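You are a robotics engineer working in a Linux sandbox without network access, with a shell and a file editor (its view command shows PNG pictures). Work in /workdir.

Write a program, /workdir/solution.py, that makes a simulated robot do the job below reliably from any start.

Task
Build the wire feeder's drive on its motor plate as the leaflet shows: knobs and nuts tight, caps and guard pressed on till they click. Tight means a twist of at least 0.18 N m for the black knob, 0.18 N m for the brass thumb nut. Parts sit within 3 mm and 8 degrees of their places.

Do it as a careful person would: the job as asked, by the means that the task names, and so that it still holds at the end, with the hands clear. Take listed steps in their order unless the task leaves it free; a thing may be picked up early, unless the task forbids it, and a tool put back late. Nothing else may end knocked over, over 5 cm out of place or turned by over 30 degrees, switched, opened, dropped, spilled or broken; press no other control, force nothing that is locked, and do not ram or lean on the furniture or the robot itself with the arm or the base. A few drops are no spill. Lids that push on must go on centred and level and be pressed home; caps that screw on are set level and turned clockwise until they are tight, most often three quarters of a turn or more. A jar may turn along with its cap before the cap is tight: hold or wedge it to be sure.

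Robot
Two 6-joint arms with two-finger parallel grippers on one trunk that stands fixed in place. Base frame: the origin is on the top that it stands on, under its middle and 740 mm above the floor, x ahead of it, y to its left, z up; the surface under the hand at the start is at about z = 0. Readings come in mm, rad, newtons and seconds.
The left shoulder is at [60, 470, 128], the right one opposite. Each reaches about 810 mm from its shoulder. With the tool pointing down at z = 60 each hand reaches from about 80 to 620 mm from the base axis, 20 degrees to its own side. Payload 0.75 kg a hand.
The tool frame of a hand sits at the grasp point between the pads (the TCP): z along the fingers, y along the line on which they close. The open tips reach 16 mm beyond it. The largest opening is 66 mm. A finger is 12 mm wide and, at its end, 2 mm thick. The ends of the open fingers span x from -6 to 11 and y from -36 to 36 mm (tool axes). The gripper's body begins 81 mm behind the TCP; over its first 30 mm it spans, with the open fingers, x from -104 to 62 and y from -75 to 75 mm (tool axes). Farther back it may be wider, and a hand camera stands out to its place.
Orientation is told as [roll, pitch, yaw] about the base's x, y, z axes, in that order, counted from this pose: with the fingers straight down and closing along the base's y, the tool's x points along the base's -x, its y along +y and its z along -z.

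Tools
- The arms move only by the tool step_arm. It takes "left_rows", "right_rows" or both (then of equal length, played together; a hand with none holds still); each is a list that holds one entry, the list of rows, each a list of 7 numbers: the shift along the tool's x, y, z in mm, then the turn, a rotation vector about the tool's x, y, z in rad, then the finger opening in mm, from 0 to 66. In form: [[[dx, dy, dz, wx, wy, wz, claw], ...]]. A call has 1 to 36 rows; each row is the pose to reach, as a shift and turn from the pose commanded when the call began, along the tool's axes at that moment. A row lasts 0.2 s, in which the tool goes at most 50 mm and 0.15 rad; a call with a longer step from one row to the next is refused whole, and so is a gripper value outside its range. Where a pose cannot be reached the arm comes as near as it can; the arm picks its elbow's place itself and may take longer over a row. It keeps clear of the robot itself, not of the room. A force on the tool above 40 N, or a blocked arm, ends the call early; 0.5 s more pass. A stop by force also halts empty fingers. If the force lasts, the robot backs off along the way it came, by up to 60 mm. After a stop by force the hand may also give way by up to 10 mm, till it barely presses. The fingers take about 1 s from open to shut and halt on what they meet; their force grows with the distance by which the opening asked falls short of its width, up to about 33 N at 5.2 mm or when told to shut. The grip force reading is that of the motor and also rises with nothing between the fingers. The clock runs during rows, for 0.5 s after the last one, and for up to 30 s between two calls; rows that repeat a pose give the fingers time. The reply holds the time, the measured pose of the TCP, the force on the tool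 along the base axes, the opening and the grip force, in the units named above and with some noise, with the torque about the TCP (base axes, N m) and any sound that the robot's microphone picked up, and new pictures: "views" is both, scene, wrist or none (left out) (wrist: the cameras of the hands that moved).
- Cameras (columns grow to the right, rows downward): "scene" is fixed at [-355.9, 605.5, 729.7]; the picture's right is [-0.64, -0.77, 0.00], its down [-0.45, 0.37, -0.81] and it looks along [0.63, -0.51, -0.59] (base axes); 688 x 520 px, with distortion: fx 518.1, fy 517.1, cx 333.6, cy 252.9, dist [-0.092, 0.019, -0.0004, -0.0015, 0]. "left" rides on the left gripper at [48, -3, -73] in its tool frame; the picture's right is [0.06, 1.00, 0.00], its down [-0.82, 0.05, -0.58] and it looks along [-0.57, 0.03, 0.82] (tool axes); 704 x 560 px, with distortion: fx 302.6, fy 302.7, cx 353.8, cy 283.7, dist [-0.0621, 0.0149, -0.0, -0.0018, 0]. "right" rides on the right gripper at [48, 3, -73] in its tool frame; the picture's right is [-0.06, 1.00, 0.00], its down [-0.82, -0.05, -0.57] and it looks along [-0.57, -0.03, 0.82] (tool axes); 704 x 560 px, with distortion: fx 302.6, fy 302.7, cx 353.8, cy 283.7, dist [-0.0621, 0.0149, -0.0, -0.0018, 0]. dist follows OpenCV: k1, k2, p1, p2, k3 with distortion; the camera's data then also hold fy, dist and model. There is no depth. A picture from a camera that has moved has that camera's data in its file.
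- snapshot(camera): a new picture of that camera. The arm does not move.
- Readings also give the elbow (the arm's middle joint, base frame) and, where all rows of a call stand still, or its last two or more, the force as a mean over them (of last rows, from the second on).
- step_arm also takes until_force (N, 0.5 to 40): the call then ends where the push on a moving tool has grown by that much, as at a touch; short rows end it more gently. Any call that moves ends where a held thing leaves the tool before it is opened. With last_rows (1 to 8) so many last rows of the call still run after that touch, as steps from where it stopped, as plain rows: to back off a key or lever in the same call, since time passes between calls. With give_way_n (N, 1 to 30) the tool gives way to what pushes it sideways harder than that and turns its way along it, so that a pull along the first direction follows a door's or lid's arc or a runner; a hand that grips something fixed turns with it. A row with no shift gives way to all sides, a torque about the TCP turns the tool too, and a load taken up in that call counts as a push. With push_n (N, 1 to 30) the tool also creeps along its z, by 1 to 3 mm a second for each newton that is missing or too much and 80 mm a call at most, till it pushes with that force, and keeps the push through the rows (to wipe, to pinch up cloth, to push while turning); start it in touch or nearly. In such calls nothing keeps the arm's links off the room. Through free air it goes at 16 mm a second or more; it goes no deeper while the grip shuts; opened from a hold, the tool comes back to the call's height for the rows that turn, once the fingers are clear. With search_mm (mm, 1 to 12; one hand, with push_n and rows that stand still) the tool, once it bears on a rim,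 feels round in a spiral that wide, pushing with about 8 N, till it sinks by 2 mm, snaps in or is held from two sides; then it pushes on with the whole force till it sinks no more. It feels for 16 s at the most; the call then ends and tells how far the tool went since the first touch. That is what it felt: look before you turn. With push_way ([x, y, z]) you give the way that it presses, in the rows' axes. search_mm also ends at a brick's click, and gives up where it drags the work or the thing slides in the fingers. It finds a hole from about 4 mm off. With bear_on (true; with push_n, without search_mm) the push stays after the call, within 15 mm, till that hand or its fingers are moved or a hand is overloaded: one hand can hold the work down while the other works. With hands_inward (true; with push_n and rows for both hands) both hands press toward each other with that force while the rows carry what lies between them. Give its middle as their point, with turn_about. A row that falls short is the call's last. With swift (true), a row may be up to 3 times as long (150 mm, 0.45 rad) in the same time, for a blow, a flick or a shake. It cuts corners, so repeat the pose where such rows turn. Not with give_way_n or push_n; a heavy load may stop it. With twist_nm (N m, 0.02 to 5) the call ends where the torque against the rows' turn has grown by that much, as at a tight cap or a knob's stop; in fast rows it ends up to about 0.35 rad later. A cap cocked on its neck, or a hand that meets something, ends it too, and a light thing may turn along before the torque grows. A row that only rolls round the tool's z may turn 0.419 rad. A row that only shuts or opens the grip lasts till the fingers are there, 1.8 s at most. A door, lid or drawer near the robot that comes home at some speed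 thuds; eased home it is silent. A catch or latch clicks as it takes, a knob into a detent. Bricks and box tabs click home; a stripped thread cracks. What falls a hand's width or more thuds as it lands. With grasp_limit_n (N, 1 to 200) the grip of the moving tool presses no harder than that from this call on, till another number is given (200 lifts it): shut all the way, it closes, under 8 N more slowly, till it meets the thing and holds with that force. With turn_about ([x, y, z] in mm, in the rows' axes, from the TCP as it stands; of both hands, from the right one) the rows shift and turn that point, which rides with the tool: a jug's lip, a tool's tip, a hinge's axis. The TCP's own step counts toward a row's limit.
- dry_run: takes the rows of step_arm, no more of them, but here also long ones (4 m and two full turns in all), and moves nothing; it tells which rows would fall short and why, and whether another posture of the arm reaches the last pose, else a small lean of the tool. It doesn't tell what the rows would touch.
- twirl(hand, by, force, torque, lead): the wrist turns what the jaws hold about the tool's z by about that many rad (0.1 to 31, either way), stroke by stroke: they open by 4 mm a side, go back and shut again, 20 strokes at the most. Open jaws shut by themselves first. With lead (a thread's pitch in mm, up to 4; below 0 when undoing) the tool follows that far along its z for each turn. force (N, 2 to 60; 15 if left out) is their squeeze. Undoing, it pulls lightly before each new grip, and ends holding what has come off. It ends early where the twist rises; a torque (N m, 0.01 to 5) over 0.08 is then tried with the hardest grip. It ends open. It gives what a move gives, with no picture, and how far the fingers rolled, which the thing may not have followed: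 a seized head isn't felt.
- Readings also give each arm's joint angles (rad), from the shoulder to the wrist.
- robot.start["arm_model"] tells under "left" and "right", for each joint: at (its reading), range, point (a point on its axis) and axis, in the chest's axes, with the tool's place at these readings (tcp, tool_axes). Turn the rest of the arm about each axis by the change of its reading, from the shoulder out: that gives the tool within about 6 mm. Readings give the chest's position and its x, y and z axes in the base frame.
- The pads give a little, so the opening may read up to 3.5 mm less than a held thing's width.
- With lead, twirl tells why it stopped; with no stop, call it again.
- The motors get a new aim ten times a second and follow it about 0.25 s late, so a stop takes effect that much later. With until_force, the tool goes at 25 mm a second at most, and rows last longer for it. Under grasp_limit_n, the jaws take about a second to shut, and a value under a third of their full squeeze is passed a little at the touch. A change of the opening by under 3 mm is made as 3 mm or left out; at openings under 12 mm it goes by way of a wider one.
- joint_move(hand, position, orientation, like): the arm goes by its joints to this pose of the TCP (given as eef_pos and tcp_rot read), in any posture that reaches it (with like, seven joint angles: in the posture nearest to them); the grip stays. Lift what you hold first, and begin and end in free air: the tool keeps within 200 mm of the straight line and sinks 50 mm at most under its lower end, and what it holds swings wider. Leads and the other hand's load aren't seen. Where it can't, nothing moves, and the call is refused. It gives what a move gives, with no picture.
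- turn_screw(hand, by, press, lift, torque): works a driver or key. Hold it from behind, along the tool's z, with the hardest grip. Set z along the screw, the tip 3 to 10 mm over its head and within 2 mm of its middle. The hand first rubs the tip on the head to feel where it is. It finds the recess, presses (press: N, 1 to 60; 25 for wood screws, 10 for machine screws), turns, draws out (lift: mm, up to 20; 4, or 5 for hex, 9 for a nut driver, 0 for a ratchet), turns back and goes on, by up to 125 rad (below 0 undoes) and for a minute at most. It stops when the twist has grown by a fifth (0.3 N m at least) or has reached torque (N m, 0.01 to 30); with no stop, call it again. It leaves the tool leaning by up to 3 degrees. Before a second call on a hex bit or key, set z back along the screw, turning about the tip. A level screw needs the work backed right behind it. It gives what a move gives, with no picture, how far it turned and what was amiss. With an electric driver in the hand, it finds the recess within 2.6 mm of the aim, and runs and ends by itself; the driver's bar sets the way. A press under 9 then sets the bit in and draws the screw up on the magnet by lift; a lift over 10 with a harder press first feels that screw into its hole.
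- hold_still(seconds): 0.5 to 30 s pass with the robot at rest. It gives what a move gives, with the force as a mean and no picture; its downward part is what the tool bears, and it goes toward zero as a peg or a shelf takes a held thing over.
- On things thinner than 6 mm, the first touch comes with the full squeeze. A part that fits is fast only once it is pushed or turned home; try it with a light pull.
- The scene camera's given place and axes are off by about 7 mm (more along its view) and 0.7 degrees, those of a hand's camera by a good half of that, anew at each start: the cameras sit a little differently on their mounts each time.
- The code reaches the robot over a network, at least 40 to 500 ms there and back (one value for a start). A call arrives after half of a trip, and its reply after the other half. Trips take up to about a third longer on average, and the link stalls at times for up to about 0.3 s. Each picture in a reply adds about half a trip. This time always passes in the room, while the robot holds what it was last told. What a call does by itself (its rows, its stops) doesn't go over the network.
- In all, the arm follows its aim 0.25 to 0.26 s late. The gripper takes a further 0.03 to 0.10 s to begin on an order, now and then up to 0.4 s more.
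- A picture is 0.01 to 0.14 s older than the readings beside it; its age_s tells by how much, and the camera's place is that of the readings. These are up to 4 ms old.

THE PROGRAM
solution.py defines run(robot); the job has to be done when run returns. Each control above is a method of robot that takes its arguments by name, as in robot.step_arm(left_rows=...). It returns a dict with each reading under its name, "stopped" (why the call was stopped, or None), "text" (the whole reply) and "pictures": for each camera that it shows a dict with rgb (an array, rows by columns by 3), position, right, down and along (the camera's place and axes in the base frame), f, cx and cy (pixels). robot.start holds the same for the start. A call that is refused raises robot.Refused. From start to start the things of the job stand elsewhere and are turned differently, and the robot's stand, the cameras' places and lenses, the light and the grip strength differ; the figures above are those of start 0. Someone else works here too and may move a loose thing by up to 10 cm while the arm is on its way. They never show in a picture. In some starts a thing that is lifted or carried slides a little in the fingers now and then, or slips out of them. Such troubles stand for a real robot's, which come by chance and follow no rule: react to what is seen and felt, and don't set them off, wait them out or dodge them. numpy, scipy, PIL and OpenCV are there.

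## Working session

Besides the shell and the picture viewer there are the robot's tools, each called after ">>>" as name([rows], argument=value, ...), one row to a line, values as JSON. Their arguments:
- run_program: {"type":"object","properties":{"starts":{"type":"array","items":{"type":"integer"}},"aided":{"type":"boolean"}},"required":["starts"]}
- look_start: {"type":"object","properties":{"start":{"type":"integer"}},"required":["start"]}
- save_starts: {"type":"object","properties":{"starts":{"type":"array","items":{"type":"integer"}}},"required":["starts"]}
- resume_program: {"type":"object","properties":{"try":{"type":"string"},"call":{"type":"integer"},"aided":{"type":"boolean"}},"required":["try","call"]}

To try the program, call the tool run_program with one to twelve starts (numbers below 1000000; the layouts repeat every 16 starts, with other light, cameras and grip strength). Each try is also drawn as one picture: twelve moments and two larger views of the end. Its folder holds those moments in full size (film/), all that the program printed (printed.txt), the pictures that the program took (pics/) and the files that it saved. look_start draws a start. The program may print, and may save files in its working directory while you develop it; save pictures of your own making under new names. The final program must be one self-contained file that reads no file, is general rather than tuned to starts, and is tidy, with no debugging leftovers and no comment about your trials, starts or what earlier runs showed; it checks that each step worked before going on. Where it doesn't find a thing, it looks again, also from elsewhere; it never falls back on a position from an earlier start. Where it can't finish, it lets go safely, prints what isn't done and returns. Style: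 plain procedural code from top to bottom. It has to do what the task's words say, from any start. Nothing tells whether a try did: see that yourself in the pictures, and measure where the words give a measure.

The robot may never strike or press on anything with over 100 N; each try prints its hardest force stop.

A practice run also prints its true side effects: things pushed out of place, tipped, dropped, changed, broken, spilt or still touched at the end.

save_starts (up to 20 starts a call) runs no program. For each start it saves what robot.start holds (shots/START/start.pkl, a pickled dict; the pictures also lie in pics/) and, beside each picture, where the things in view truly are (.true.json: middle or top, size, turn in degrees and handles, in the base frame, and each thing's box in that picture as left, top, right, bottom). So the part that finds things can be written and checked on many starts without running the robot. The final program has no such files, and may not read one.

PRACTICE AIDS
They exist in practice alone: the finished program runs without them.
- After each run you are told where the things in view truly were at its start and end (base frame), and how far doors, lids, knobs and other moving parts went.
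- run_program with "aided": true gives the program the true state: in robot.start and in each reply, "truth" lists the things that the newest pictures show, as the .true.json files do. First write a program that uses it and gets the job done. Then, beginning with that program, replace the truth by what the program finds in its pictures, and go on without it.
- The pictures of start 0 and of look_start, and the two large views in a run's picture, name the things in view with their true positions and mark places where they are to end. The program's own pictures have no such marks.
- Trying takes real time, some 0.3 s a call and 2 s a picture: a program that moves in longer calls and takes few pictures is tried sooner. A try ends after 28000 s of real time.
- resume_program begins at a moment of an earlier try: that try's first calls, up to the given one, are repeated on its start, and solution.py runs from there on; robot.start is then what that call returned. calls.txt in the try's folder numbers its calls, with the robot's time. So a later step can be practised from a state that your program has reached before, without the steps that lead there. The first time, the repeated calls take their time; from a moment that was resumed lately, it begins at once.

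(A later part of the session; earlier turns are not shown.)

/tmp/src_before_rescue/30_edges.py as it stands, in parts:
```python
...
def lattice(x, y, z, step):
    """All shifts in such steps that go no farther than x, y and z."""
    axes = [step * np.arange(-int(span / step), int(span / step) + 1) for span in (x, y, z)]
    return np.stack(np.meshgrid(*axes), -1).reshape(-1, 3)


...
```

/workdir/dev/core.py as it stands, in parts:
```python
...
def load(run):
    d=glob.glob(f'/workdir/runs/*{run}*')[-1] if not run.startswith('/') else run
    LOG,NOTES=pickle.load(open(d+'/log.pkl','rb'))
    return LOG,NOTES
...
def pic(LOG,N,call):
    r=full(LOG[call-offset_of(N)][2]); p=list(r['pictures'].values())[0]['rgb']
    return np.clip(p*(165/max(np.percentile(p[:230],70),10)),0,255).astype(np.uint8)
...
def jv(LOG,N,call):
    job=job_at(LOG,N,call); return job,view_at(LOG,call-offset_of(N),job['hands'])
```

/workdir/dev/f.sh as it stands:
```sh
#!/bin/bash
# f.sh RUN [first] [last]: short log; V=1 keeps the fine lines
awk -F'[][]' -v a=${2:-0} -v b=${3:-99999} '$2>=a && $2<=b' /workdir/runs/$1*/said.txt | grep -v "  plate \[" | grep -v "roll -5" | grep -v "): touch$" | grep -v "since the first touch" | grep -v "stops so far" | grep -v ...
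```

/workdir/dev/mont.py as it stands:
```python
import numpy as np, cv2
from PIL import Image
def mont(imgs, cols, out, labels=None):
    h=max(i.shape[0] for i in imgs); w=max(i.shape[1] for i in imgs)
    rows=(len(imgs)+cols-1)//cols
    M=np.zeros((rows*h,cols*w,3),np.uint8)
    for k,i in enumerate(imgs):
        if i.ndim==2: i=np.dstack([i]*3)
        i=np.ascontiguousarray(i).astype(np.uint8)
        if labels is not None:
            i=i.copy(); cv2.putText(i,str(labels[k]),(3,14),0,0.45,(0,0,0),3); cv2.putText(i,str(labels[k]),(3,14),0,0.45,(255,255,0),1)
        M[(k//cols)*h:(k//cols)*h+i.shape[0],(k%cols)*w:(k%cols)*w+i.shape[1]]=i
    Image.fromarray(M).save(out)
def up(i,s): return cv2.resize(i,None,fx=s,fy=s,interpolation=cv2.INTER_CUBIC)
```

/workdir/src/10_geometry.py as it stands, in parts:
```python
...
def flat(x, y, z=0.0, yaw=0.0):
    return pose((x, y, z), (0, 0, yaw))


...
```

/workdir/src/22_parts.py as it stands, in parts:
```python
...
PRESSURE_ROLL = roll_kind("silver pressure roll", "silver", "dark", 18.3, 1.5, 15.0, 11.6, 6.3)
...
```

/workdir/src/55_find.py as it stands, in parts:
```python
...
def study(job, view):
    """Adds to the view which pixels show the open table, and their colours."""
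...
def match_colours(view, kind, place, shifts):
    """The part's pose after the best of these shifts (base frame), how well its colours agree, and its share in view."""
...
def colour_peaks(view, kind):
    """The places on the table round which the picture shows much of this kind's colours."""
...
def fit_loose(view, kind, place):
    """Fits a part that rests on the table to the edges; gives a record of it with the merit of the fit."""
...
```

>>> run_program(starts=[47,48,49,50,52,53,55,56,58,60,61,62])

```text
start 47: the program ran to its end; ended at 2490 s after 850 calls; force stops 0; side effects: none; picture: runs/031_start47/film.png
truly, at the start (base frame, mm): brass pinion middle [367.0, 163.0, 10.0], turned 12.0 degrees; blue inlet guide middle [96.0, 158.0, 14.0], turned 124.0 degrees; black middle guide middle [323.0, -381.0, 14.0], turned 80.0 degrees; brass outlet guide middle [78.0, -321.0, 14.0], turned -178.0 degrees; white gear middle [75.0, -119.0, 11.0], turned 11.0 degrees; yellow drive roll middle [90.0, -54.0, 6.0], turned 11.0 degrees; green pressure arm middle [407.0, -142.0, 16.0], turned 125.0 degrees; silver pressure roll middle [392.0, 63.0, 6.0], turned 65.0 degrees; white gear middle [448.0, -430.0, 11.0], turned 131.0 degrees; yellow drive roll middle [286.0, -282.0, 6.0], turned 140.0 degrees; green pressure arm middle [341.0, -306.0, 16.0], turned 94.0 degrees; silver pressure roll middle [181.0, -457.0, 6.0], turned -59.0 degrees; black knob middle [277.0, 64.0, 14.0], turned 126.0 degrees; red cap middle [267.0, 166.0, 7.0], turned -52.0 degrees; brass thumb nut middle [168.0, 286.0, 9.0], turned -138.0 degrees; black knob middle [334.0, -176.0, 14.0], turned 16.0 degrees
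truly, at the end (base frame, mm): blue inlet guide middle [225.0, -29.0, 64.0], turned -90.0 degrees; black middle guide middle [225.0, -100.0, 64.0], turned 90.0 degrees; brass outlet guide middle [225.0, -171.0, 64.0], turned 90.0 degrees; white gear middle [207.0, -68.0, 61.0], turned -9.0 degrees; yellow drive roll middle [207.0, -67.0, 66.0], turned -10.0 degrees; green pressure arm middle [251.0, -47.0, 66.0], turned -110.0 degrees; silver pressure roll middle [244.0, -68.0, 66.0], turned 154.0 degrees; white gear middle [207.0, -132.0, 61.0], turned -171.0 degrees; yellow drive roll middle [207.0, -132.0, 66.0], turned -172.0 degrees; green pressure arm middle [252.0, -152.0, 66.0], turned 109.0 degrees; silver pressure roll middle [245.0, -132.0, 66.0], turned -167.0 degrees; black knob middle [206.0, -68.0, 86.0], turned 113.0 degrees; red cap middle [245.0, -132.0, 80.0], turned -132.0 degrees; brass thumb nut middle [259.0, -26.0, 83.0], turned 159.0 degrees; black knob middle [206.0, -132.0, 86.0], turned 45.0 degrees; red cap middle [244.0, -68.0, 80.0], turned 164.0 degrees
The drive is built.
cpu 274 | [543] search silver pressure roll [-20. -52.  10.]; [552] search silver pressure roll [ 268. -132.   60.]; [579] search silver pressure roll [ 180. -464.   10.]; [644] search silver pressure roll [ 174.54 -462.39   10.  ]; [656] search silver pressure roll [ 174.8  -462.88   10.  ]; [666] search silver pressure roll [ 174.88 -462.06   10.  ]; [683]   slid? [-1.7, -0.1, 0.1, -0.7, -15.3, -0.3] 0.76 SLID; [692] search silver pressure roll [  79.71 -159.25   10.  ]

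start 48: the program ran to its end; ended at 7470 s after 1915 calls; force stops 0; side effects: none; picture: runs/031_start48/film.png
truly, at the start (base frame, mm): brass pinion middle [460.0, 466.0, 10.0], turned 3.0 degrees; blue inlet guide middle [431.0, 142.0, 14.0], turned 4.0 degrees; black middle guide middle [147.0, -109.0, 14.0], turned 175.0 degrees; white gear middle [270.0, 351.0, 11.0], turned -32.0 degrees; yellow drive roll middle [378.0, 271.0, 6.0], turned 135.0 degrees; green pressure arm middle [483.0, 351.0, 16.0], turned -175.0 degrees; silver pressure roll middle [163.0, 234.0, 6.0], turned 1.0 degrees; white gear middle [189.0, -190.0, 11.0], turned -33.0 degrees; yellow drive roll middle [204.0, -97.0, 6.0], turned 17.0 degrees; green pressure arm middle [488.0, -270.0, 16.0], turned 56.0 degrees; silver pressure roll middle [278.0, -214.0, 6.0], turned -61.0 degrees; black knob middle [453.0, -28.0, 14.0], turned 66.0 degrees; red cap middle [450.0, 83.0, 7.0], turned 43.0 degrees; brass thumb nut middle [408.0, 445.0, 9.0], turned 134.0 degrees; black knob middle [368.0, -112.0, 14.0], turned 6.0 degrees; red cap middle [172.0, -42.0, 7.0], turned 33.0 degrees
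truly, at the end (base frame, mm): brass pinion middle [238.0, 100.0, 60.0], turned -90.0 degrees; blue inlet guide middle [275.0, 171.0, 64.0], turned -90.0 degrees; black middle guide middle [275.0, 100.0, 64.0], turned -89.0 degrees; brass outlet guide middle [275.0, 29.0, 64.0], turned 90.0 degrees; white gear middle [257.0, 132.0, 61.0], turned -63.0 degrees; yellow drive roll middle [257.0, 131.0, 66.0], turned 74.0 degrees; green pressure arm middle [301.0, 152.0, 66.0], turned -110.0 degrees; silver pressure roll middle [163.0, 234.0, 6.0], turned 1.0 degrees; white gear middle [256.0, 68.0, 61.0], turned 16.0 degrees; yellow drive roll middle [257.0, 68.0, 66.0], turned -134.0 degrees; green pressure arm middle [301.0, 48.0, 66.0], turned 109.0 degrees; silver pressure roll middle [278.0, -214.0, 6.0], turned -61.0 degrees; black knob middle [256.0, 132.0, 86.0], turned 106.0 degrees; red cap middle [450.0, 83.0, 7.0], turned 43.0 degrees; brass thumb nut middle [309.0, 174.0, 83.0], turned -62.0 degrees; black knob middle [256.0, 68.0, 86.0], turned 39.0 degrees
Not done: silver pressure roll, silver pressure roll, red cap, red cap, orange gear guard
cpu 1180 | [183] LOST brass outlet guide [ 196.04 -154.04   84.36]; [183] search brass outlet guide [ 196.04 -154.04   10.  ]; [198] search brass outlet guide [ 276. -308.   10.]; [227] search brass outlet guide [118.66   1.85  10.  ]; [575] not inserted; [582] search brass thumb nut [121.27   1.14  10.  ]; [675] search silver pressure roll [164. 228.  10.]; [684] search silver pressure roll [166.58 237.47  10.  ]; [694] search silver pressure roll [166.69 237.99  10.  ]; [704] search silver pressure roll [166.03 237.4   10.  ]; [713] search silver pressure roll [166.34 237.52  10.  ]; [727] search silver pressure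 roll [168. 236.  10.]; [735] search silver pressure roll [20. 68. 10.]; [751] search silver pressure roll [168. 232.  10.]; [759] search silver pressure roll [166.29 237.15  10.  ]; [775] search silver pressure roll [164. 236.  10.]; [783] search silver pressure roll [52. 48. 10.]; [799]

start 49: the program ran to its end; ended at 1767 s after 720 calls; force stops 0; side effects: none; picture: runs/031_start49/film.png
truly, at the start (base frame, mm): brass pinion middle [395.0, 297.0, 10.0], turned -176.0 degrees; blue inlet guide middle [354.0, 233.0, 14.0], turned 104.0 degrees; black middle guide middle [412.0, -36.0, 14.0], turned -141.0 degrees; brass outlet guide middle [256.0, -411.0, 14.0], turned 27.0 degrees; white gear middle [379.0, 441.0, 11.0], turned 53.0 degrees; yellow drive roll middle [195.0, 325.0, 6.0], turned -139.0 degrees; green pressure arm middle [310.0, -100.0, 16.0], turned -132.0 degrees; white gear middle [382.0, -323.0, 11.0], turned 63.0 degrees; yellow drive roll middle [198.0, -97.0, 6.0], turned -149.0 degrees; green pressure arm middle [364.0, 116.0, 16.0], turned -105.0 degrees; silver pressure roll middle [-19.0, -249.0, 6.0], turned -6.0 degrees; black knob middle [111.0, 231.0, 14.0], turned 25.0 degrees; red cap middle [385.0, 21.0, 7.0], turned -172.0 degrees; brass thumb nut middle [200.0, 390.0, 9.0], turned 8.0 degrees; black knob middle [301.0, -249.0, 14.0], turned -159.0 degrees; red cap middle [96.0, -325.0, 7.0], turned -65.0 degrees
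truly, at the end (base frame, mm): brass pinion middle [188.0, 50.0, 60.0], turned 115.0 degrees; blue inlet guide middle [225.0, 121.0, 64.0], turned -90.0 degrees; black middle guide middle [225.0, 50.0, 64.0], turned -91.0 degrees; brass outlet guide middle [225.0, -21.0, 64.0], turned 90.0 degrees; white gear middle [206.0, 82.0, 61.0], turned -7.0 degrees; yellow drive roll middle [206.0, 82.0, 66.0], turned -180.0 degrees; green pressure arm middle [251.0, -2.0, 66.0], turned 109.0 degrees; silver pressure roll middle [244.0, 81.0, 66.0], turned -55.0 degrees; white gear middle [206.0, 18.0, 61.0], turned 102.0 degrees; yellow drive roll middle [207.0, 18.0, 66.0], turned -130.0 degrees; green pressure arm middle [251.0, 102.0, 66.0], turned -110.0 degrees; silver pressure roll middle [244.0, 19.0, 66.0], turned 44.0 degrees; black knob middle [206.0, 82.0, 86.0], turned 43.0 degrees; red cap middle [244.0, 81.0, 80.0], turned -164.0 degrees; brass thumb nut middle [259.0, 124.0, 83.0], turned -36.0 degrees; black knob middle [206.0, 18.0, 86.0], turned -144.0 degrees
The drive is built.
cpu 172 | [513] search silver pressure roll [ -8. -80.  10.]; [524] search silver pressure roll [32. 44. 10.]; [550] search silver pressure roll [ -20. -252.   10.]

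start 50: the program ran to its end; ended at 2147 s after 851 calls; force stops 0; side effects: none; picture: runs/031_start50/film.png
truly, at the start (base frame, mm): brass pinion middle [99.0, 285.0, 10.0], turned -57.0 degrees; blue inlet guide middle [360.0, 262.0, 14.0], turned 98.0 degrees; black middle guide middle [433.0, -440.0, 14.0], turned -135.0 degrees; brass outlet guide middle [404.0, -167.0, 14.0], turned -155.0 degrees; white gear middle [251.0, 71.0, 11.0], turned 134.0 degrees; yellow drive roll middle [260.0, 141.0, 6.0], turned -82.0 degrees; green pressure arm middle [466.0, -91.0, 16.0], turned 38.0 degrees; silver pressure roll middle [406.0, 130.0, 6.0], turned 93.0 degrees; white gear middle [221.0, -490.0, 11.0], turned 77.0 degrees; yellow drive roll middle [130.0, -78.0, 6.0], turned -129.0 degrees; green pressure arm middle [163.0, -329.0, 16.0], turned -133.0 degrees; silver pressure roll middle [401.0, -294.0, 6.0], turned -105.0 degrees; black knob middle [500.0, 150.0, 14.0], turned 179.0 degrees; red cap middle [353.0, 36.0, 7.0], turned 71.0 degrees; brass thumb nut middle [253.0, 206.0, 9.0], turned 161.0 degrees; black knob middle [151.0, -188.0, 14.0], turned -62.0 degrees
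truly, at the end (base frame, mm): brass pinion middle [237.0, -100.0, 60.0], turned -36.0 degrees; blue inlet guide middle [275.0, -29.0, 64.0], turned -90.0 degrees; black middle guide middle [275.0, -100.0, 64.0], turned -90.0 degrees; brass outlet guide middle [275.0, -171.0, 64.0], turned 90.0 degrees; white gear middle [256.0, -68.0, 61.0], turned 124.0 degrees; yellow drive roll middle [256.0, -132.0, 66.0], turned -102.0 degrees; green pressure arm middle [301.0, -48.0, 66.0], turned -109.0 degrees; silver pressure roll middle [295.0, -131.0, 66.0], turned 114.0 degrees; white gear middle [256.0, -132.0, 61.0], turned 146.0 degrees; yellow drive roll middle [256.0, -68.0, 66.0], turned -120.0 degrees; green pressure arm middle [302.0, -152.0, 66.0], turned 109.0 degrees; silver pressure roll middle [294.0, -69.0, 66.0], turned 65.0 degrees; black knob middle [256.0, -132.0, 86.0], turned 114.0 degrees; red cap middle [294.0, -68.0, 80.0], turned 14.0 degrees; brass thumb nut middle [309.0, -26.0, 83.0], turned 135.0 degrees; black knob middle [256.0, -68.0, 86.0], turned -144.0 degrees
The drive is built.
cpu 205 | [119] TEXT ['heard: thud']; [119] not inserted; [119] LOST brass pinion [151.42  -8.38 131.93]; [119] search brass pinion [151.42  -8.38  10.  ]; [186]   slid? [0.1, -0.1, 3.1, 0.5, 1.0, -0.2] 0.63 SLID; [350]   slid? [0.3, -0.1, -0.2, 0.0, -0.7, 11.1] 0.84 SLID; [533] search brass thumb nut [  71.73 -315.91   10.  ]; [564] search brass thumb nut [  71.25 -316.76   10.  ]

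start 52: the program ran to its end; ended at 2034 s after 831 calls; force stops 0; side effects: none; picture: runs/031_start52/film.png
truly, at the start (base frame, mm): brass pinion middle [231.0, 380.0, 10.0], turned 95.0 degrees; blue inlet guide middle [56.0, 162.0, 14.0], turned -178.0 degrees; black middle guide middle [459.0, -104.0, 14.0], turned 153.0 degrees; brass outlet guide middle [454.0, 77.0, 14.0], turned 132.0 degrees; white gear middle [520.0, 352.0, 11.0], turned -119.0 degrees; yellow drive roll middle [465.0, 219.0, 6.0], turned -139.0 degrees; green pressure arm middle [293.0, 279.0, 16.0], turned 145.0 degrees; silver pressure roll middle [385.0, 366.0, 6.0], turned 96.0 degrees; white gear middle [57.0, -105.0, 11.0], turned -113.0 degrees; yellow drive roll middle [505.0, -295.0, 6.0], turned 105.0 degrees; green pressure arm middle [150.0, -275.0, 16.0], turned 42.0 degrees; silver pressure roll middle [443.0, -400.0, 6.0], turned -22.0 degrees; black knob middle [288.0, 193.0, 14.0], turned 70.0 degrees; red cap middle [227.0, 156.0, 7.0], turned -112.0 degrees; brass thumb nut middle [105.0, 216.0, 9.0], turned -82.0 degrees; black knob middle [487.0, -222.0, 14.0], turned -39.0 degrees
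truly, at the end (base frame, mm): brass pinion middle [237.0, 0.0, 60.0], turned 25.0 degrees; blue inlet guide middle [275.0, 71.0, 64.0], turned -90.0 degrees; white gear middle [257.0, 32.0, 61.0], turned -171.0 degrees; yellow drive roll middle [257.0, 32.0, 66.0], turned 160.0 degrees; green pressure arm middle [301.0, 52.0, 66.0], turned -110.0 degrees; silver pressure roll middle [294.0, 32.0, 66.0], turned -44.0 degrees; white gear middle [257.0, -32.0, 61.0], turned -124.0 degrees; yellow drive roll middle [257.0, -32.0, 66.0], turned 174.0 degrees; silver pressure roll middle [294.0, -32.0, 66.0], turned 126.0 degrees; black knob middle [256.0, 32.0, 86.0], turned 31.0 degrees; red cap middle [294.0, 32.0, 80.0], turned -79.0 degrees; brass thumb nut middle [309.0, 74.0, 83.0], turned -81.0 degrees; black knob middle [256.0, -32.0, 86.0], turned 5.0 degrees; orange gear guard middle [230.0, 0.0, 68.0], turned -90.0 degrees
The drive is built.
cpu 176 | [107]   searched 1.34; [532] not inserted; [532] LOST brass thumb nut [ 290.73 -268.06  100.63]; [532] search brass thumb nut [ 290.73 -268.06   10.  ]; [555] search brass thumb nut [142.66 -38.15  10.  ]; [759]   slid? [-0.1, 0.0, 7.9, -0.4, 0.6, 0.0] 0.66 SLID; [759] not inserted; [768] search orange gear guard [ 239.79 -217.04   10.  ]

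start 53: the program ran to its end; ended at 2307 s after 828 calls; force stops 0; side effects: none; picture: runs/031_start53/film.png
truly, at the start (base frame, mm): brass pinion middle [297.0, 55.0, 10.0], turned 81.0 degrees; blue inlet guide middle [367.0, 325.0, 14.0], turned 133.0 degrees; black middle guide middle [160.0, -336.0, 14.0], turned -136.0 degrees; brass outlet guide middle [121.0, -22.0, 14.0], turned -98.0 degrees; white gear middle [326.0, 226.0, 11.0], turned 178.0 degrees; yellow drive roll middle [230.0, 236.0, 6.0], turned -54.0 degrees; green pressure arm middle [51.0, 161.0, 16.0], turned -85.0 degrees; silver pressure roll middle [365.0, 159.0, 6.0], turned 142.0 degrees; white gear middle [480.0, -192.0, 11.0], turned 153.0 degrees; yellow drive roll middle [353.0, -487.0, 6.0], turned 107.0 degrees; green pressure arm middle [255.0, -552.0, 16.0], turned -114.0 degrees; silver pressure roll middle [142.0, -253.0, 6.0], turned -83.0 degrees; black knob middle [477.0, 48.0, 14.0], turned 16.0 degrees; red cap middle [357.0, 87.0, 7.0], turned -61.0 degrees; brass thumb nut middle [588.0, 190.0, 9.0], turned 127.0 degrees; black knob middle [386.0, -37.0, 14.0], turned -13.0 degrees
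truly, at the end (base frame, mm): blue inlet guide middle [275.0, -29.0, 64.0], turned -90.0 degrees; black middle guide middle [275.0, -100.0, 64.0], turned -90.0 degrees; brass outlet guide middle [275.0, -171.0, 64.0], turned 90.0 degrees; white gear middle [257.0, -132.0, 61.0], turned 128.0 degrees; yellow drive roll middle [257.0, -132.0, 66.0], turned -85.0 degrees; green pressure arm middle [301.0, -48.0, 66.0], turned -110.0 degrees; silver pressure roll middle [295.0, -132.0, 66.0], turned -168.0 degrees; white gear middle [257.0, -68.0, 61.0], turned -178.0 degrees; yellow drive roll middle [257.0, -67.0, 66.0], turned -165.0 degrees; green pressure arm middle [302.0, -152.0, 66.0], turned 110.0 degrees; silver pressure roll middle [294.0, -68.0, 66.0], turned 47.0 degrees; black knob middle [256.0, -132.0, 86.0], turned -79.0 degrees; red cap middle [294.0, -68.0, 80.0], turned -138.0 degrees; brass thumb nut middle [309.0, -174.0, 83.0], turned 18.0 degrees; black knob middle [256.0, -68.0, 86.0], turned -1.0 degrees; red cap middle [294.0, -132.0, 80.0], turned 73.0 degrees
The drive is built.
cpu 207 | [238] not inserted; [238] LOST yellow drive roll [142.95   4.72 116.84]; [238] search yellow drive roll [142.95   4.72  10.  ]; [340] LOST black knob [215.6   73.97  85.38]; [340] search black knob [215.6   73.97  10.  ]

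start 55: the program ran to its end; ended at 2187 s after 912 calls; force stops 0; side effects: none; picture: runs/031_start55/film.png
truly, at the start (base frame, mm): brass pinion middle [180.0, 294.0, 10.0], turned 16.0 degrees; blue inlet guide middle [388.0, 181.0, 14.0], turned 170.0 degrees; black middle guide middle [224.0, -145.0, 14.0], turned 105.0 degrees; brass outlet guide middle [267.0, -306.0, 14.0], turned 104.0 degrees; white gear middle [475.0, 17.0, 11.0], turned 89.0 degrees; yellow drive roll middle [320.0, 283.0, 6.0], turned -66.0 degrees; green pressure arm middle [437.0, 100.0, 16.0], turned -98.0 degrees; silver pressure roll middle [471.0, 174.0, 6.0], turned 67.0 degrees; white gear middle [114.0, -343.0, 11.0], turned -135.0 degrees; yellow drive roll middle [390.0, -369.0, 6.0], turned -94.0 degrees; green pressure arm middle [471.0, -297.0, 16.0], turned -53.0 degrees; silver pressure roll middle [405.0, -80.0, 6.0], turned 148.0 degrees; black knob middle [166.0, 158.0, 14.0], turned 138.0 degrees; red cap middle [510.0, -122.0, 7.0], turned 103.0 degrees; brass thumb nut middle [370.0, 54.0, 9.0], turned 168.0 degrees; black knob middle [98.0, -140.0, 14.0], turned -153.0 degrees
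truly, at the end (base frame, mm): brass pinion middle [237.0, 0.0, 60.0], turned -34.0 degrees; blue inlet guide middle [275.0, 71.0, 64.0], turned -90.0 degrees; black middle guide middle [275.0, 0.0, 64.0], turned 90.0 degrees; brass outlet guide middle [275.0, -71.0, 64.0], turned 90.0 degrees; white gear middle [256.0, 32.0, 61.0], turned 75.0 degrees; yellow drive roll middle [256.0, 32.0, 66.0], turned -127.0 degrees; green pressure arm middle [302.0, 52.0, 66.0], turned -109.0 degrees; silver pressure roll middle [294.0, 32.0, 66.0], turned -62.0 degrees; white gear middle [256.0, -32.0, 61.0], turned -158.0 degrees; yellow drive roll middle [256.0, -32.0, 66.0], turned -30.0 degrees; green pressure arm middle [302.0, -52.0, 66.0], turned 109.0 degrees; silver pressure roll middle [295.0, -32.0, 66.0], turned -102.0 degrees; black knob middle [256.0, 32.0, 86.0], turned 144.0 degrees; red cap middle [295.0, 32.0, 80.0], turned 83.0 degrees; brass thumb nut middle [309.0, 74.0, 83.0], turned -90.0 degrees; black knob middle [256.0, -32.0, 86.0], turned -166.0 degrees
The drive is built.
cpu 177 | [120] LOST white gear [ 125.5  -319.43  113.84]; [120] search white gear [ 125.5  -319.43   10.  ]; [758]   searched -1.58; [775]   searched -2.26; [792]   searched -2.74; [809]   searched -3.06; [821] not inserted; [830] search orange gear guard [ 239.78 -220.44   10.  ]; [854]   searched 0.68

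start 56: the program ran to its end; ended at 2019 s after 842 calls; force stops 0; side effects: none; picture: runs/031_start56/film.png
truly, at the start (base frame, mm): brass pinion middle [415.0, 358.0, 10.0], turned 76.0 degrees; blue inlet guide middle [492.0, 313.0, 14.0], turned -129.0 degrees; black middle guide middle [458.0, -39.0, 14.0], turned 46.0 degrees; brass outlet guide middle [574.0, -186.0, 14.0], turned 161.0 degrees; white gear middle [397.0, 250.0, 11.0], turned 123.0 degrees; yellow drive roll middle [250.0, 252.0, 6.0], turned 74.0 degrees; green pressure arm middle [348.0, 334.0, 16.0], turned -33.0 degrees; silver pressure roll middle [99.0, 352.0, 6.0], turned -27.0 degrees; white gear middle [131.0, -301.0, 11.0], turned 75.0 degrees; yellow drive roll middle [147.0, 3.0, 6.0], turned -31.0 degrees; green pressure arm middle [296.0, -128.0, 16.0], turned -93.0 degrees; silver pressure roll middle [368.0, 13.0, 6.0], turned 46.0 degrees; black knob middle [272.0, 375.0, 14.0], turned -172.0 degrees; red cap middle [441.0, 177.0, 7.0], turned 48.0 degrees; brass thumb nut middle [326.0, 224.0, 9.0], turned 125.0 degrees; black knob middle [218.0, -209.0, 14.0], turned -179.0 degrees
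truly, at the end (base frame, mm): brass pinion middle [238.0, 100.0, 60.0], turned -4.0 degrees; blue inlet guide middle [275.0, 171.0, 64.0], turned -90.0 degrees; black middle guide middle [275.0, 100.0, 64.0], turned 89.0 degrees; brass outlet guide middle [275.0, 29.0, 64.0], turned 90.0 degrees; white gear middle [257.0, 132.0, 61.0], turned 93.0 degrees; yellow drive roll middle [257.0, 132.0, 66.0], turned 33.0 degrees; green pressure arm middle [301.0, 152.0, 66.0], turned -109.0 degrees; silver pressure roll middle [293.0, 68.0, 66.0], turned -169.0 degrees; white gear middle [257.0, 68.0, 61.0], turned 124.0 degrees; yellow drive roll middle [257.0, 68.0, 66.0], turned -42.0 degrees; green pressure arm middle [301.0, 47.0, 66.0], turned 110.0 degrees; silver pressure roll middle [294.0, 131.0, 66.0], turned 55.0 degrees; black knob middle [256.0, 132.0, 86.0], turned 166.0 degrees; red cap middle [294.0, 131.0, 80.0], turned 58.0 degrees; brass thumb nut middle [309.0, 174.0, 83.0], turned 157.0 degrees; black knob middle [256.0, 68.0, 86.0], turned -157.0 degrees
The drive is built.
cpu 224 | [190] LOST brass outlet guide [ 558.84 -187.45   84.84]; [190] search brass outlet guide [ 558.84 -187.45   10.  ]; [207]   slid? [-1.0, 0.3, 2.5, 0.7, 5.1, 1.1] 0.76 SLID; [212] search brass outlet guide [ 99.42 -80.11  10.  ]; [529] LOST brass thumb nut [438.49  19.41 138.99]; [529] search brass thumb nut [438.49  19.41  10.  ]; [554] search brass thumb nut [143.64  99.08  10.  ]; [676]   searched -1.06

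start 58: the program ran to its end; ended at 2258 s after 929 calls; force stops 0; side effects: none; picture: runs/031_start58/film.png
truly, at the start (base frame, mm): brass pinion middle [274.0, 281.0, 10.0], turned 34.0 degrees; blue inlet guide middle [382.0, 256.0, 14.0], turned -51.0 degrees; black middle guide middle [212.0, -173.0, 14.0], turned -177.0 degrees; brass outlet guide middle [332.0, -63.0, 14.0], turned -82.0 degrees; white gear middle [331.0, 355.0, 11.0], turned -21.0 degrees; yellow drive roll middle [390.0, 511.0, 6.0], turned 63.0 degrees; green pressure arm middle [75.0, 97.0, 16.0], turned 62.0 degrees; silver pressure roll middle [428.0, 162.0, 6.0], turned 21.0 degrees; white gear middle [143.0, -68.0, 11.0], turned 96.0 degrees; yellow drive roll middle [487.0, 69.0, 6.0], turned 35.0 degrees; green pressure arm middle [474.0, -210.0, 16.0], turned 90.0 degrees; silver pressure roll middle [276.0, -363.0, 6.0], turned 66.0 degrees; black knob middle [321.0, 422.0, 14.0], turned 121.0 degrees; red cap middle [398.0, 418.0, 7.0], turned -124.0 degrees; brass thumb nut middle [210.0, 309.0, 9.0], turned 175.0 degrees; black knob middle [263.0, -89.0, 14.0], turned 15.0 degrees
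truly, at the end (base frame, mm): brass pinion middle [237.0, 100.0, 60.0], turned -26.0 degrees; blue inlet guide middle [275.0, 171.0, 64.0], turned -90.0 degrees; black middle guide middle [275.0, 100.0, 64.0], turned -90.0 degrees; brass outlet guide middle [275.0, 29.0, 64.0], turned 90.0 degrees; white gear middle [256.0, 132.0, 61.0], turned -62.0 degrees; yellow drive roll middle [257.0, 131.0, 66.0], turned -38.0 degrees; green pressure arm middle [301.0, 152.0, 66.0], turned -110.0 degrees; silver pressure roll middle [294.0, 132.0, 66.0], turned -100.0 degrees; white gear middle [257.0, 68.0, 61.0], turned 115.0 degrees; yellow drive roll middle [257.0, 68.0, 66.0], turned -6.0 degrees; green pressure arm middle [301.0, 47.0, 66.0], turned 110.0 degrees; silver pressure roll middle [294.0, 68.0, 66.0], turned 7.0 degrees; black knob middle [256.0, 132.0, 86.0], turned 82.0 degrees; red cap middle [294.0, 132.0, 80.0], turned -143.0 degrees; brass thumb nut middle [309.0, 174.0, 83.0], turned 158.0 degrees; black knob middle [256.0, 68.0, 86.0], turned 31.0 degrees
The drive is built.
cpu 216 | [503] not inserted; [513] search green pressure arm [121.96 -19.97  10.  ]; [659] LOST brass thumb nut [331.78  15.6   99.52]; [662] mounted? brass thumb nut False True; [662] search brass thumb nut [313.55  26.42  60.  ]; [783]   searched -0.65

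start 60: the program ran to its end; ended at 1633 s after 678 calls; force stops 0; side effects: none; picture: runs/031_start60/film.png
truly, at the start (base frame, mm): brass pinion middle [373.0, 122.0, 10.0], turned -159.0 degrees; blue inlet guide middle [441.0, 109.0, 14.0], turned 63.0 degrees; black middle guide middle [133.0, -214.0, 14.0], turned -117.0 degrees; brass outlet guide middle [270.0, -451.0, 14.0], turned 78.0 degrees; white gear middle [175.0, 357.0, 11.0], turned -75.0 degrees; yellow drive roll middle [304.0, 108.0, 6.0], turned 146.0 degrees; green pressure arm middle [368.0, 230.0, 16.0], turned 98.0 degrees; silver pressure roll middle [61.0, 114.0, 6.0], turned 107.0 degrees; white gear middle [336.0, -214.0, 11.0], turned 73.0 degrees; yellow drive roll middle [311.0, -334.0, 6.0], turned 24.0 degrees; green pressure arm middle [411.0, -24.0, 16.0], turned 123.0 degrees; silver pressure roll middle [219.0, -355.0, 6.0], turned 114.0 degrees; black knob middle [196.0, 234.0, 14.0], turned -178.0 degrees; red cap middle [436.0, 388.0, 7.0], turned 128.0 degrees; brass thumb nut middle [369.0, 41.0, 9.0], turned -79.0 degrees; black knob middle [199.0, -278.0, 14.0], turned -86.0 degrees
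truly, at the end (base frame, mm): brass pinion middle [187.0, -50.0, 60.0], turned 152.0 degrees; blue inlet guide middle [225.0, 21.0, 64.0], turned -90.0 degrees; black middle guide middle [225.0, -50.0, 64.0], turned -90.0 degrees; brass outlet guide middle [225.0, -121.0, 64.0], turned 90.0 degrees; white gear middle [206.0, -18.0, 61.0], turned -146.0 degrees; yellow drive roll middle [206.0, -18.0, 66.0], turned 117.0 degrees; green pressure arm middle [251.0, 2.0, 66.0], turned -110.0 degrees; silver pressure roll middle [244.0, -19.0, 66.0], turned 37.0 degrees; white gear middle [207.0, -82.0, 61.0], turned 108.0 degrees; yellow drive roll middle [207.0, -81.0, 66.0], turned 83.0 degrees; green pressure arm middle [252.0, -102.0, 66.0], turned 109.0 degrees; silver pressure roll middle [245.0, -82.0, 66.0], turned -124.0 degrees; black knob middle [206.0, -18.0, 86.0], turned 159.0 degrees; red cap middle [244.0, -18.0, 80.0], turned 118.0 degrees; brass thumb nut middle [259.0, 24.0, 83.0], turned -106.0 degrees; black knob middle [206.0, -82.0, 86.0], turned -114.0 degrees
The drive is built.
cpu 125 |

start 61: the program ran to its end; ended at 1967 s after 794 calls; force stops 0; side effects: none; picture: runs/031_start61/film.png
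truly, at the start (base frame, mm): brass pinion middle [241.0, 102.0, 10.0], turned -159.0 degrees; blue inlet guide middle [316.0, 359.0, 14.0], turned 19.0 degrees; black middle guide middle [290.0, -151.0, 14.0], turned -173.0 degrees; brass outlet guide middle [238.0, -516.0, 14.0], turned -162.0 degrees; white gear middle [79.0, 107.0, 11.0], turned 49.0 degrees; yellow drive roll middle [354.0, 137.0, 6.0], turned 68.0 degrees; green pressure arm middle [145.0, 326.0, 16.0], turned 27.0 degrees; silver pressure roll middle [195.0, 192.0, 6.0], turned 84.0 degrees; white gear middle [367.0, -4.0, 11.0], turned -125.0 degrees; yellow drive roll middle [78.0, -339.0, 6.0], turned -146.0 degrees; green pressure arm middle [451.0, -431.0, 16.0], turned 111.0 degrees; silver pressure roll middle [176.0, -304.0, 6.0], turned 101.0 degrees; black knob middle [291.0, 185.0, 14.0], turned -108.0 degrees; red cap middle [0.0, 255.0, 7.0], turned -17.0 degrees; brass thumb nut middle [253.0, 329.0, 9.0], turned -61.0 degrees; black knob middle [206.0, -436.0, 14.0], turned -158.0 degrees
truly, at the end (base frame, mm): brass pinion middle [137.0, -50.0, 60.0], turned 160.0 degrees; blue inlet guide middle [175.0, 21.0, 64.0], turned -90.0 degrees; black middle guide middle [175.0, -50.0, 64.0], turned -90.0 degrees; brass outlet guide middle [175.0, -121.0, 64.0], turned 90.0 degrees; white gear middle [156.0, -18.0, 61.0], turned 59.0 degrees; yellow drive roll middle [156.0, -18.0, 66.0], turned 29.0 degrees; green pressure arm middle [201.0, 2.0, 66.0], turned -110.0 degrees; silver pressure roll middle [194.0, -18.0, 66.0], turned -15.0 degrees; white gear middle [156.0, -82.0, 61.0], turned -105.0 degrees; yellow drive roll middle [156.0, -83.0, 66.0], turned 155.0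 degrees; green pressure arm middle [202.0, -102.0, 66.0], turned 109.0 degrees; silver pressure roll middle [195.0, -82.0, 66.0], turned -149.0 degrees; black knob middle [156.0, -18.0, 86.0], turned -173.0 degrees; red cap middle [194.0, -18.0, 80.0], turned 50.0 degrees; brass thumb nut middle [209.0, 24.0, 83.0], turned -108.0 degrees; black knob middle [156.0, -82.0, 86.0], turned -97.0 degrees
The drive is built.
cpu 205 | [640] search red cap [  0. 252.  10.]

start 62: the program ran to its end; ended at 1611 s after 712 calls; force stops 0; side effects: none; picture: runs/031_start62/film.png
truly, at the start (base frame, mm): brass pinion middle [383.0, 219.0, 10.0], turned -63.0 degrees; blue inlet guide middle [461.0, 470.0, 14.0], turned 16.0 degrees; black middle guide middle [485.0, 88.0, 14.0], turned -81.0 degrees; brass outlet guide middle [231.0, -79.0, 14.0], turned -139.0 degrees; white gear middle [443.0, 206.0, 11.0], turned 6.0 degrees; yellow drive roll middle [349.0, 286.0, 6.0], turned 57.0 degrees; green pressure arm middle [238.0, 418.0, 16.0], turned 160.0 degrees; silver pressure roll middle [339.0, 377.0, 6.0], turned 4.0 degrees; white gear middle [96.0, -70.0, 11.0], turned 145.0 degrees; yellow drive roll middle [319.0, -114.0, 6.0], turned 16.0 degrees; green pressure arm middle [486.0, -164.0, 16.0], turned 12.0 degrees; silver pressure roll middle [329.0, -347.0, 6.0], turned -145.0 degrees; black knob middle [134.0, 269.0, 14.0], turned 31.0 degrees; red cap middle [360.0, 490.0, 7.0], turned -27.0 degrees; brass thumb nut middle [255.0, 317.0, 9.0], turned -149.0 degrees; black knob middle [118.0, -205.0, 14.0], turned -71.0 degrees
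truly, at the end (base frame, mm): brass pinion middle [238.0, 100.0, 60.0], turned -123.0 degrees; blue inlet guide middle [275.0, 171.0, 64.0], turned -90.0 degrees; black middle guide middle [275.0, 100.0, 64.0], turned -90.0 degrees; brass outlet guide middle [275.0, 29.0, 64.0], turned 90.0 degrees; white gear middle [257.0, 132.0, 61.0], turned -15.0 degrees; yellow drive roll middle [257.0, 132.0, 66.0], turned 5.0 degrees; green pressure arm middle [302.0, 152.0, 66.0], turned -109.0 degrees; silver pressure roll middle [295.0, 131.0, 66.0], turned -136.0 degrees; white gear middle [257.0, 68.0, 61.0], turned 163.0 degrees; yellow drive roll middle [257.0, 68.0, 66.0], turned 34.0 degrees; green pressure arm middle [302.0, 48.0, 66.0], turned 109.0 degrees; silver pressure roll middle [295.0, 68.0, 66.0], turned 153.0 degrees; black knob middle [256.0, 132.0, 86.0], turned 48.0 degrees; red cap middle [294.0, 132.0, 80.0], turned -57.0 degrees; brass thumb nut middle [309.0, 174.0, 83.0], turned -178.0 degrees; black knob middle [256.0, 68.0, 86.0], turned -79.0 degrees
The drive is built.
cpu 144 |
```

```bash
cd /workdir/dev; W=170 ./f.sh 031_start48 640 715; echo; W=170 ./f.sh 031_start47 530 700
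```

```text
[646] relax [311.8 26.6 97.7 ] [0.8, -1.7, 4.0] [-0.0, 0.1, 0.2] [-1.6 -1.5 -6.5 0.0 -0.0 -0.0]
[648] relax [311.8 26.7 97.6] [-1.3, 2.5, -1.0] [0.1, -0.0, 0.0] [1.0 2.3 2.7 -0.0 0.0 -0.0]
[650] relax [311.8 26.6 97.7 ] [1.0, -2.1, -0.3] [0.1, -0.1, 0.0] [-0.9 -0.7 -0.2 0. -0.0 -0. ]
[653] mounted? brass thumb nut True True
[675] search silver pressure roll [164. 228. 10.]
[682] stray silver pressure roll [166.5 237.4 5.3] [0, 0.5, 0.7, 1.3, 9, 0.5, 0.4, 1.0, 23, 0.5, 0.5, 1.0]
[682] direct left -1.2 -1.7
[684] pick silver pressure roll left [166.5 237.4 5.3] []
[684] search silver pressure roll [166.5 237.4 10. ]
[692] stray silver pressure roll [166.6 237.9 5.6] [1, 0.3, 0.7, 1.0, 18, 0.3, 0.5, 0.7, 17, 0.3, 0.4, 0.7]
[692] direct left -1.2 -1.7
[694] pick silver pressure roll left [166.6 237.9 5.6] []
[694] search silver pressure roll [166.6 237.9 10. ]
[702] stray silver pressure roll [166.0 237.4 5.6] [0, 0.4, 0.7, 1.2, 28, 0.5, 0.5, 0.9, 29, 0.4, 0.5, 0.8]
[702] direct left -1.2 -1.7
[704] pick silver pressure roll left [166.0 237.4 5.6] []
[704] search silver pressure roll [166.0 237.4 10. ]
[711] stray silver pressure roll [166.3 237.5 5.7] [0, 0.4, 0.7, 1.1, 30, 0.5, 0.5, 0.9, 31, 0.5, 0.5, 0.8]
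[711] direct left -1.2 -1.7
[713] pick silver pressure roll left [166.3 237.5 5.7] []
[713] search silver pressure roll [166.3 237.5 10. ]

[530] relax [256.8 -179.9 98.5] [0.1, -0.4, -5.1] [0.1, -0.0, 0.0] [2.1 -0.8 4.0 0. 0.0 -0. ]
[532] relax [256.8 -179.9 98.3] [-0.2, 0.6, 1.3] [-0.1, -0.1, -0.1] [-0.9 0.2 -1.2 0. -0. 0.0]
[536] mounted? brass thumb nut True True
[543] search silver pressure roll [-20. -52. 10.]
[552] search silver pressure roll [268. -132. 60.]
[560] stray silver pressure roll [288.5 -116.3 37.9] [67, 0.0, 0.6, 0.1, 66, -0.0, 0.3, 0.0, 72, -0.0, 0.3, 0.0]
[579] search silver pressure roll [180. -464. 10.]
[589] stray silver pressure roll [174.5 -462.3 6.4] [1, 0.1, 0.8, 0.9, 23, 0.2, 0.6, 0.7, 31, 0.1, 0.4, 0.5]
[589] shift left
[592] pick silver pressure roll left [396.4 47.8 5.1] [[392.6, 54.3, 6.1], 0.6]
[599] put_down left [200. 60. 0. 0. 0. -0.5] 0.0 0.0
[602] relax [199.3 58.6 19.2] [-0.4, 0.8, -0.9] [-0.0, -0.0, 0.0] [0.9 -0.7 1.3 0. 0. -0. ]
[604] relax [198.8 59.5 19.1] [-0.2, 1.0, 0.7] [-0.0, -0.0, -0.0] [0.4 0.1 -0.2 -0. 0. 0. ]
[606] direct right -1.1 -1.5
[609] pick silver pressure roll right [198.9 59.2 6. ] [[197.8, 61.4, 7.7], 0.7]
[623] relax [241.4 -74.8 80.8] [-0.2, -0.1, -0.7] [0.0, -0.0, 0.0] [-0.5 0.1 0.9 -0. -0. -0. ]
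[626] mounted? silver pressure roll True True
[641] shift right
[644] pick silver pressure roll right [174.5 -462.3 6.4] []
[644] search silver pressure roll [174.5 -462.3 10. ]
[650] TEXT ["right hand out of reach, approached as far as the arm can: row 5 row 5: the arm would meet the robot's body; short by 8.0 mm and 0.0 rad"]
[653] TEXT ["right hand out of reach, approached as far as the arm can: row 26 row 26: the arm would meet the robot's body; short by 19.0 mm and 0.0 rad"]
[654] stray silver pressure roll [174.8 -462.8 6.5] [1, 0.1, 0.8, 1.0, 16, 0.1, 0.5, 0.5, 31, 0.1, 0.5, 0.5]
[654] shift right
[656] pick silver pressure roll right [174.8 -462.8 6.5] []
[656] search silver pressure roll [174.8 -462.8 10. ]
[664] stray silver pressure roll [174.8 -462.0 6.7] [1, 0.0, 0.8, 0.9, 62, 0.1, 0.5, 0.6, 31, 0.1, 0.5, 0.5]
[664] shift right
[666] pick silver pressure roll right [174.8 -462.0 6.7] []
[666] search silver pressure roll [174.8 -462.0 10. ]
[674] stray silver pressure roll [174.3 -462.6 5.7] [1, 0.2, 0.7, 1.0, 33, 0.3, 0.6, 0.8, 83, 0.3, 0.4, 0.7]
[674] shift right
[676] pick silver pressure roll right [174.3 -462.6 5.7] [[175.2 , -462.5, 5.4], 0.4]
[683] slid? [-1.7, -0.1, 0.1, -0.7, -15.3, -0.3] 0.7 SLID
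[683] put_down right [80. -160. 0. 0. 0. 3.1] 0.0 0.9
[685] put_down right [78.8 -160.0 3.3 0.3 0.0 3.1] 0.2 0.7
[688] relax [69.8 -159.8 17.6] [-0.1, 1.6, 0.8] [0.0, -0.0, 0.0] [0.1 -2.4 -1.4 0.0 -0. -0. ]
[690] relax [70.2 -159.5 17.9] [-0.2, 0.0, -1.0] [-0.0, 0.0, -0.0] [-0.7 0.5 0.2 -0. -0. -0. ]
[692] search silver pressure roll [79.7 -159.2 10. ]
[700] stray silver pressure roll [80.2 -159.0 6.2] [0, 0.5, 0.7, 1.4, 2, 0.5, 0.7, 1.3, 21, 0.5, 0.6, 1.0]
[700] direct right -0.6 -1.1
```

```bash
cd /workdir/dev; cat ../src/45_colours.py; python3 - <<'E'
from core import *
ims=[]
for run,c,spot in (('031_start48',684,(166.5,237.4)),('031_start47',644,(174.5,-462.3))):
    LOG,N=load(run); job,view=jv(LOG,N,c); study(job,view)
    pl,col,sh=match_colours(view,PRESSURE_ROLL,flat(*spot),lattice(8,8,0,2))
    f=fit_loose(view,PRESSURE_ROLL,flat(*spot)); print(col,sh,{k:v for k,v in f.items() if k not in('kind','place')},f['place'][:3,3])
    print(colour_peaks(view,PRESSURE_ROLL))
    s=view['shares']
    ims.append(np.hstack([pic(LOG,N,c),(np.dstack([s['silver'],s['dark'],s['any']])*255).clip(0,255).astype(np.uint8)]))
cv2.imwrite('/workdir/pics/t.png',np.vstack(ims)[:,:,::-1])
E
```

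```text
# ---------------------------------------------------------------- colours

# Each colour is a set of boxes in lightness, coolness and purpleness, all counted from the table's colour.
COLOURS = {
    "white": [((-0.25, 9), (0.055, 0.35), (-0.15, 0.15))],
    "silver": [((-0.55, 9), (0.055, 0.35), (-0.15, 0.2)), ((0.2, 9), (-0.1, 0.35), (-0.15, 0.2))],
    "dark": [((-9, -0.5), (-0.25, 0.4), (-0.14, 0.25)), ((-9, -0.12), (0.055, 0.4), (-0.12, 0.25))],
    "brass": [((-9, 9), (-9, -0.1), (-9, -0.05)), ((0.25, 9), (-9, 0.25), (-9, 0.15))],
    "red": [((-9, 9), (-9, -0.2), (0.42, 9))],
    "orange": [((-9, 9), (-9, -0.4), (-0.03, 0.42))],
    "blue": [((-9, 9), (0.42, 9), (-0.1, 9))],
    "green": [((-9, 9), (0.02, 0.6), (-9, -0.15)), ((-9, 9), (0.17, 0.6), (-9, -0.08)), ((-9, -0.6), (-0.15, 0.6), (-9, -0.08))],
}


def hidden_pixels(view, blockers, depth=3000.0, step=4):
    """A mask of the pixels that these blockers cover, as far as they are nearer than that depth."""
    height, width = view["rgb"].shape[:2]
    grid = np.stack(np.meshgrid(np.arange(step / 2, width, step), np.arange(step / 2, height, step)), -1)
    mask = blocked(depth * rays(view, grid), blockers).reshape(grid.shape[:2]).astype(np.uint8)
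    return cv2.resize(255 * mask, (width, height)) > 60


def tints(view, free):
    """Lightness, redness and blueness of each pixel (logarithms), counted from the table's colour at that place."""
    image = np.log(cv2.GaussianBlur(view["rgb"].astype(np.float32) * view["gain"], (0, 0), 0.8) + 12)
    tint = np.dstack([image.mean(2), image[..., 0] - image[..., 1], image[..., 2] - image[..., 1]])
    height, width = free.shape
    y, x = np.mgrid[-1:1:height * 1j, -1:1:width * 1j].astype(np.float32)
    terms = np.dstack([np.ones_like(x), x, y, x * x, x * y, y * y])
    values, places = tint[::5, ::5][free[::5, ::5]], terms[::5, ::5][free[::5, ::5]]
    warm = (values[:, 2] < -0.08) & (values[:, 1] > 0) & (values[:, 0] > 4.3)
    fitted = np.zeros((6, 3))
    fitted[0] = np.median(values[warm] if warm.sum() > 100 else values, 0)
    for limit in (2.0, 1.5, 1.0, 1.0):
        alike = (np.abs(values - places @ fitted) < limit * np.array([0.15, 0.035, 0.045])).all(1)
        fitted += np.linalg.solve(places[alike].T @ places[alike] + 3 * np.eye(6),
                                  places[alike].T @ (values - places @ fitted)[alike])
    return tint - terms @ fitted.astype(np.float32)


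def colour_shares(tint, free):
    """For each colour a map of how well the pixels agree with it, 0 to 1."""
    light, red, blue = np.moveaxis(tint, 2, 0)
    channels = ((light, 0.2), (blue - red, 0.05), (blue + red, 0.06))
    shares = {}
    for colour, boxes in COLOURS.items():
        depths = [np.min([np.minimum(values - low, high - values) / softness
                          for (values, softness), (low, high) in zip(channels, box)], 0) for box in boxes]
        shares[colour] = np.clip(0.5 + np.max(depths, 0), 0, 1) * free
    return dict(shares, any=np.max(list(shares.values()), 0))


def patches(mask, least):
    """The pixels (column, row) of each connected patch of at least that size, largest first."""
    count, labels, stats, _ = cv2.connectedComponentsWithStats(mask.astype(np.uint8))
    found = []
    for label in sorted(range(1, count), key=lambda label: -stats[label, 4]):
        left, top, width, height, size = stats[label]
        if size >= least:
            found.append(np.argwhere(labels[top:top + height, left:left + width] == label)[:, ::-1] + (left, top))
    return found


def on_level(view, camera, spots, height):
    """Where the lines of sight through these pixels meet the level of that height."""
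    ways = rays(view, spots) @ camera[:3, :3].T
    return camera[:3, 3] + ways * ((height - camera[2, 3]) / np.minimum(ways[:, 2:], -0.05))
0.5025031569562565 1.0 {'merit': 0.5514909059792381, 'colour': 0.4980956095242903, 'support': 0.7071988900001415, 'shown': 1.0, 'clarity': 1.9581149796678345} [166.68 237.2    0.03]
[[168. 240.   0.]
 [296. 328.   0.]]
0.510660433505467 0.510752688172043 {'merit': 0.47506835967517114, 'colour': 0.5110522509305602, 'support': 0.5295886258403774, 'shown': 0.5454545454545454, 'clarity': 0.30893888788318125} [ 175.27 -462.58   -0.24]
[[ 184. -464.    0.]]
```

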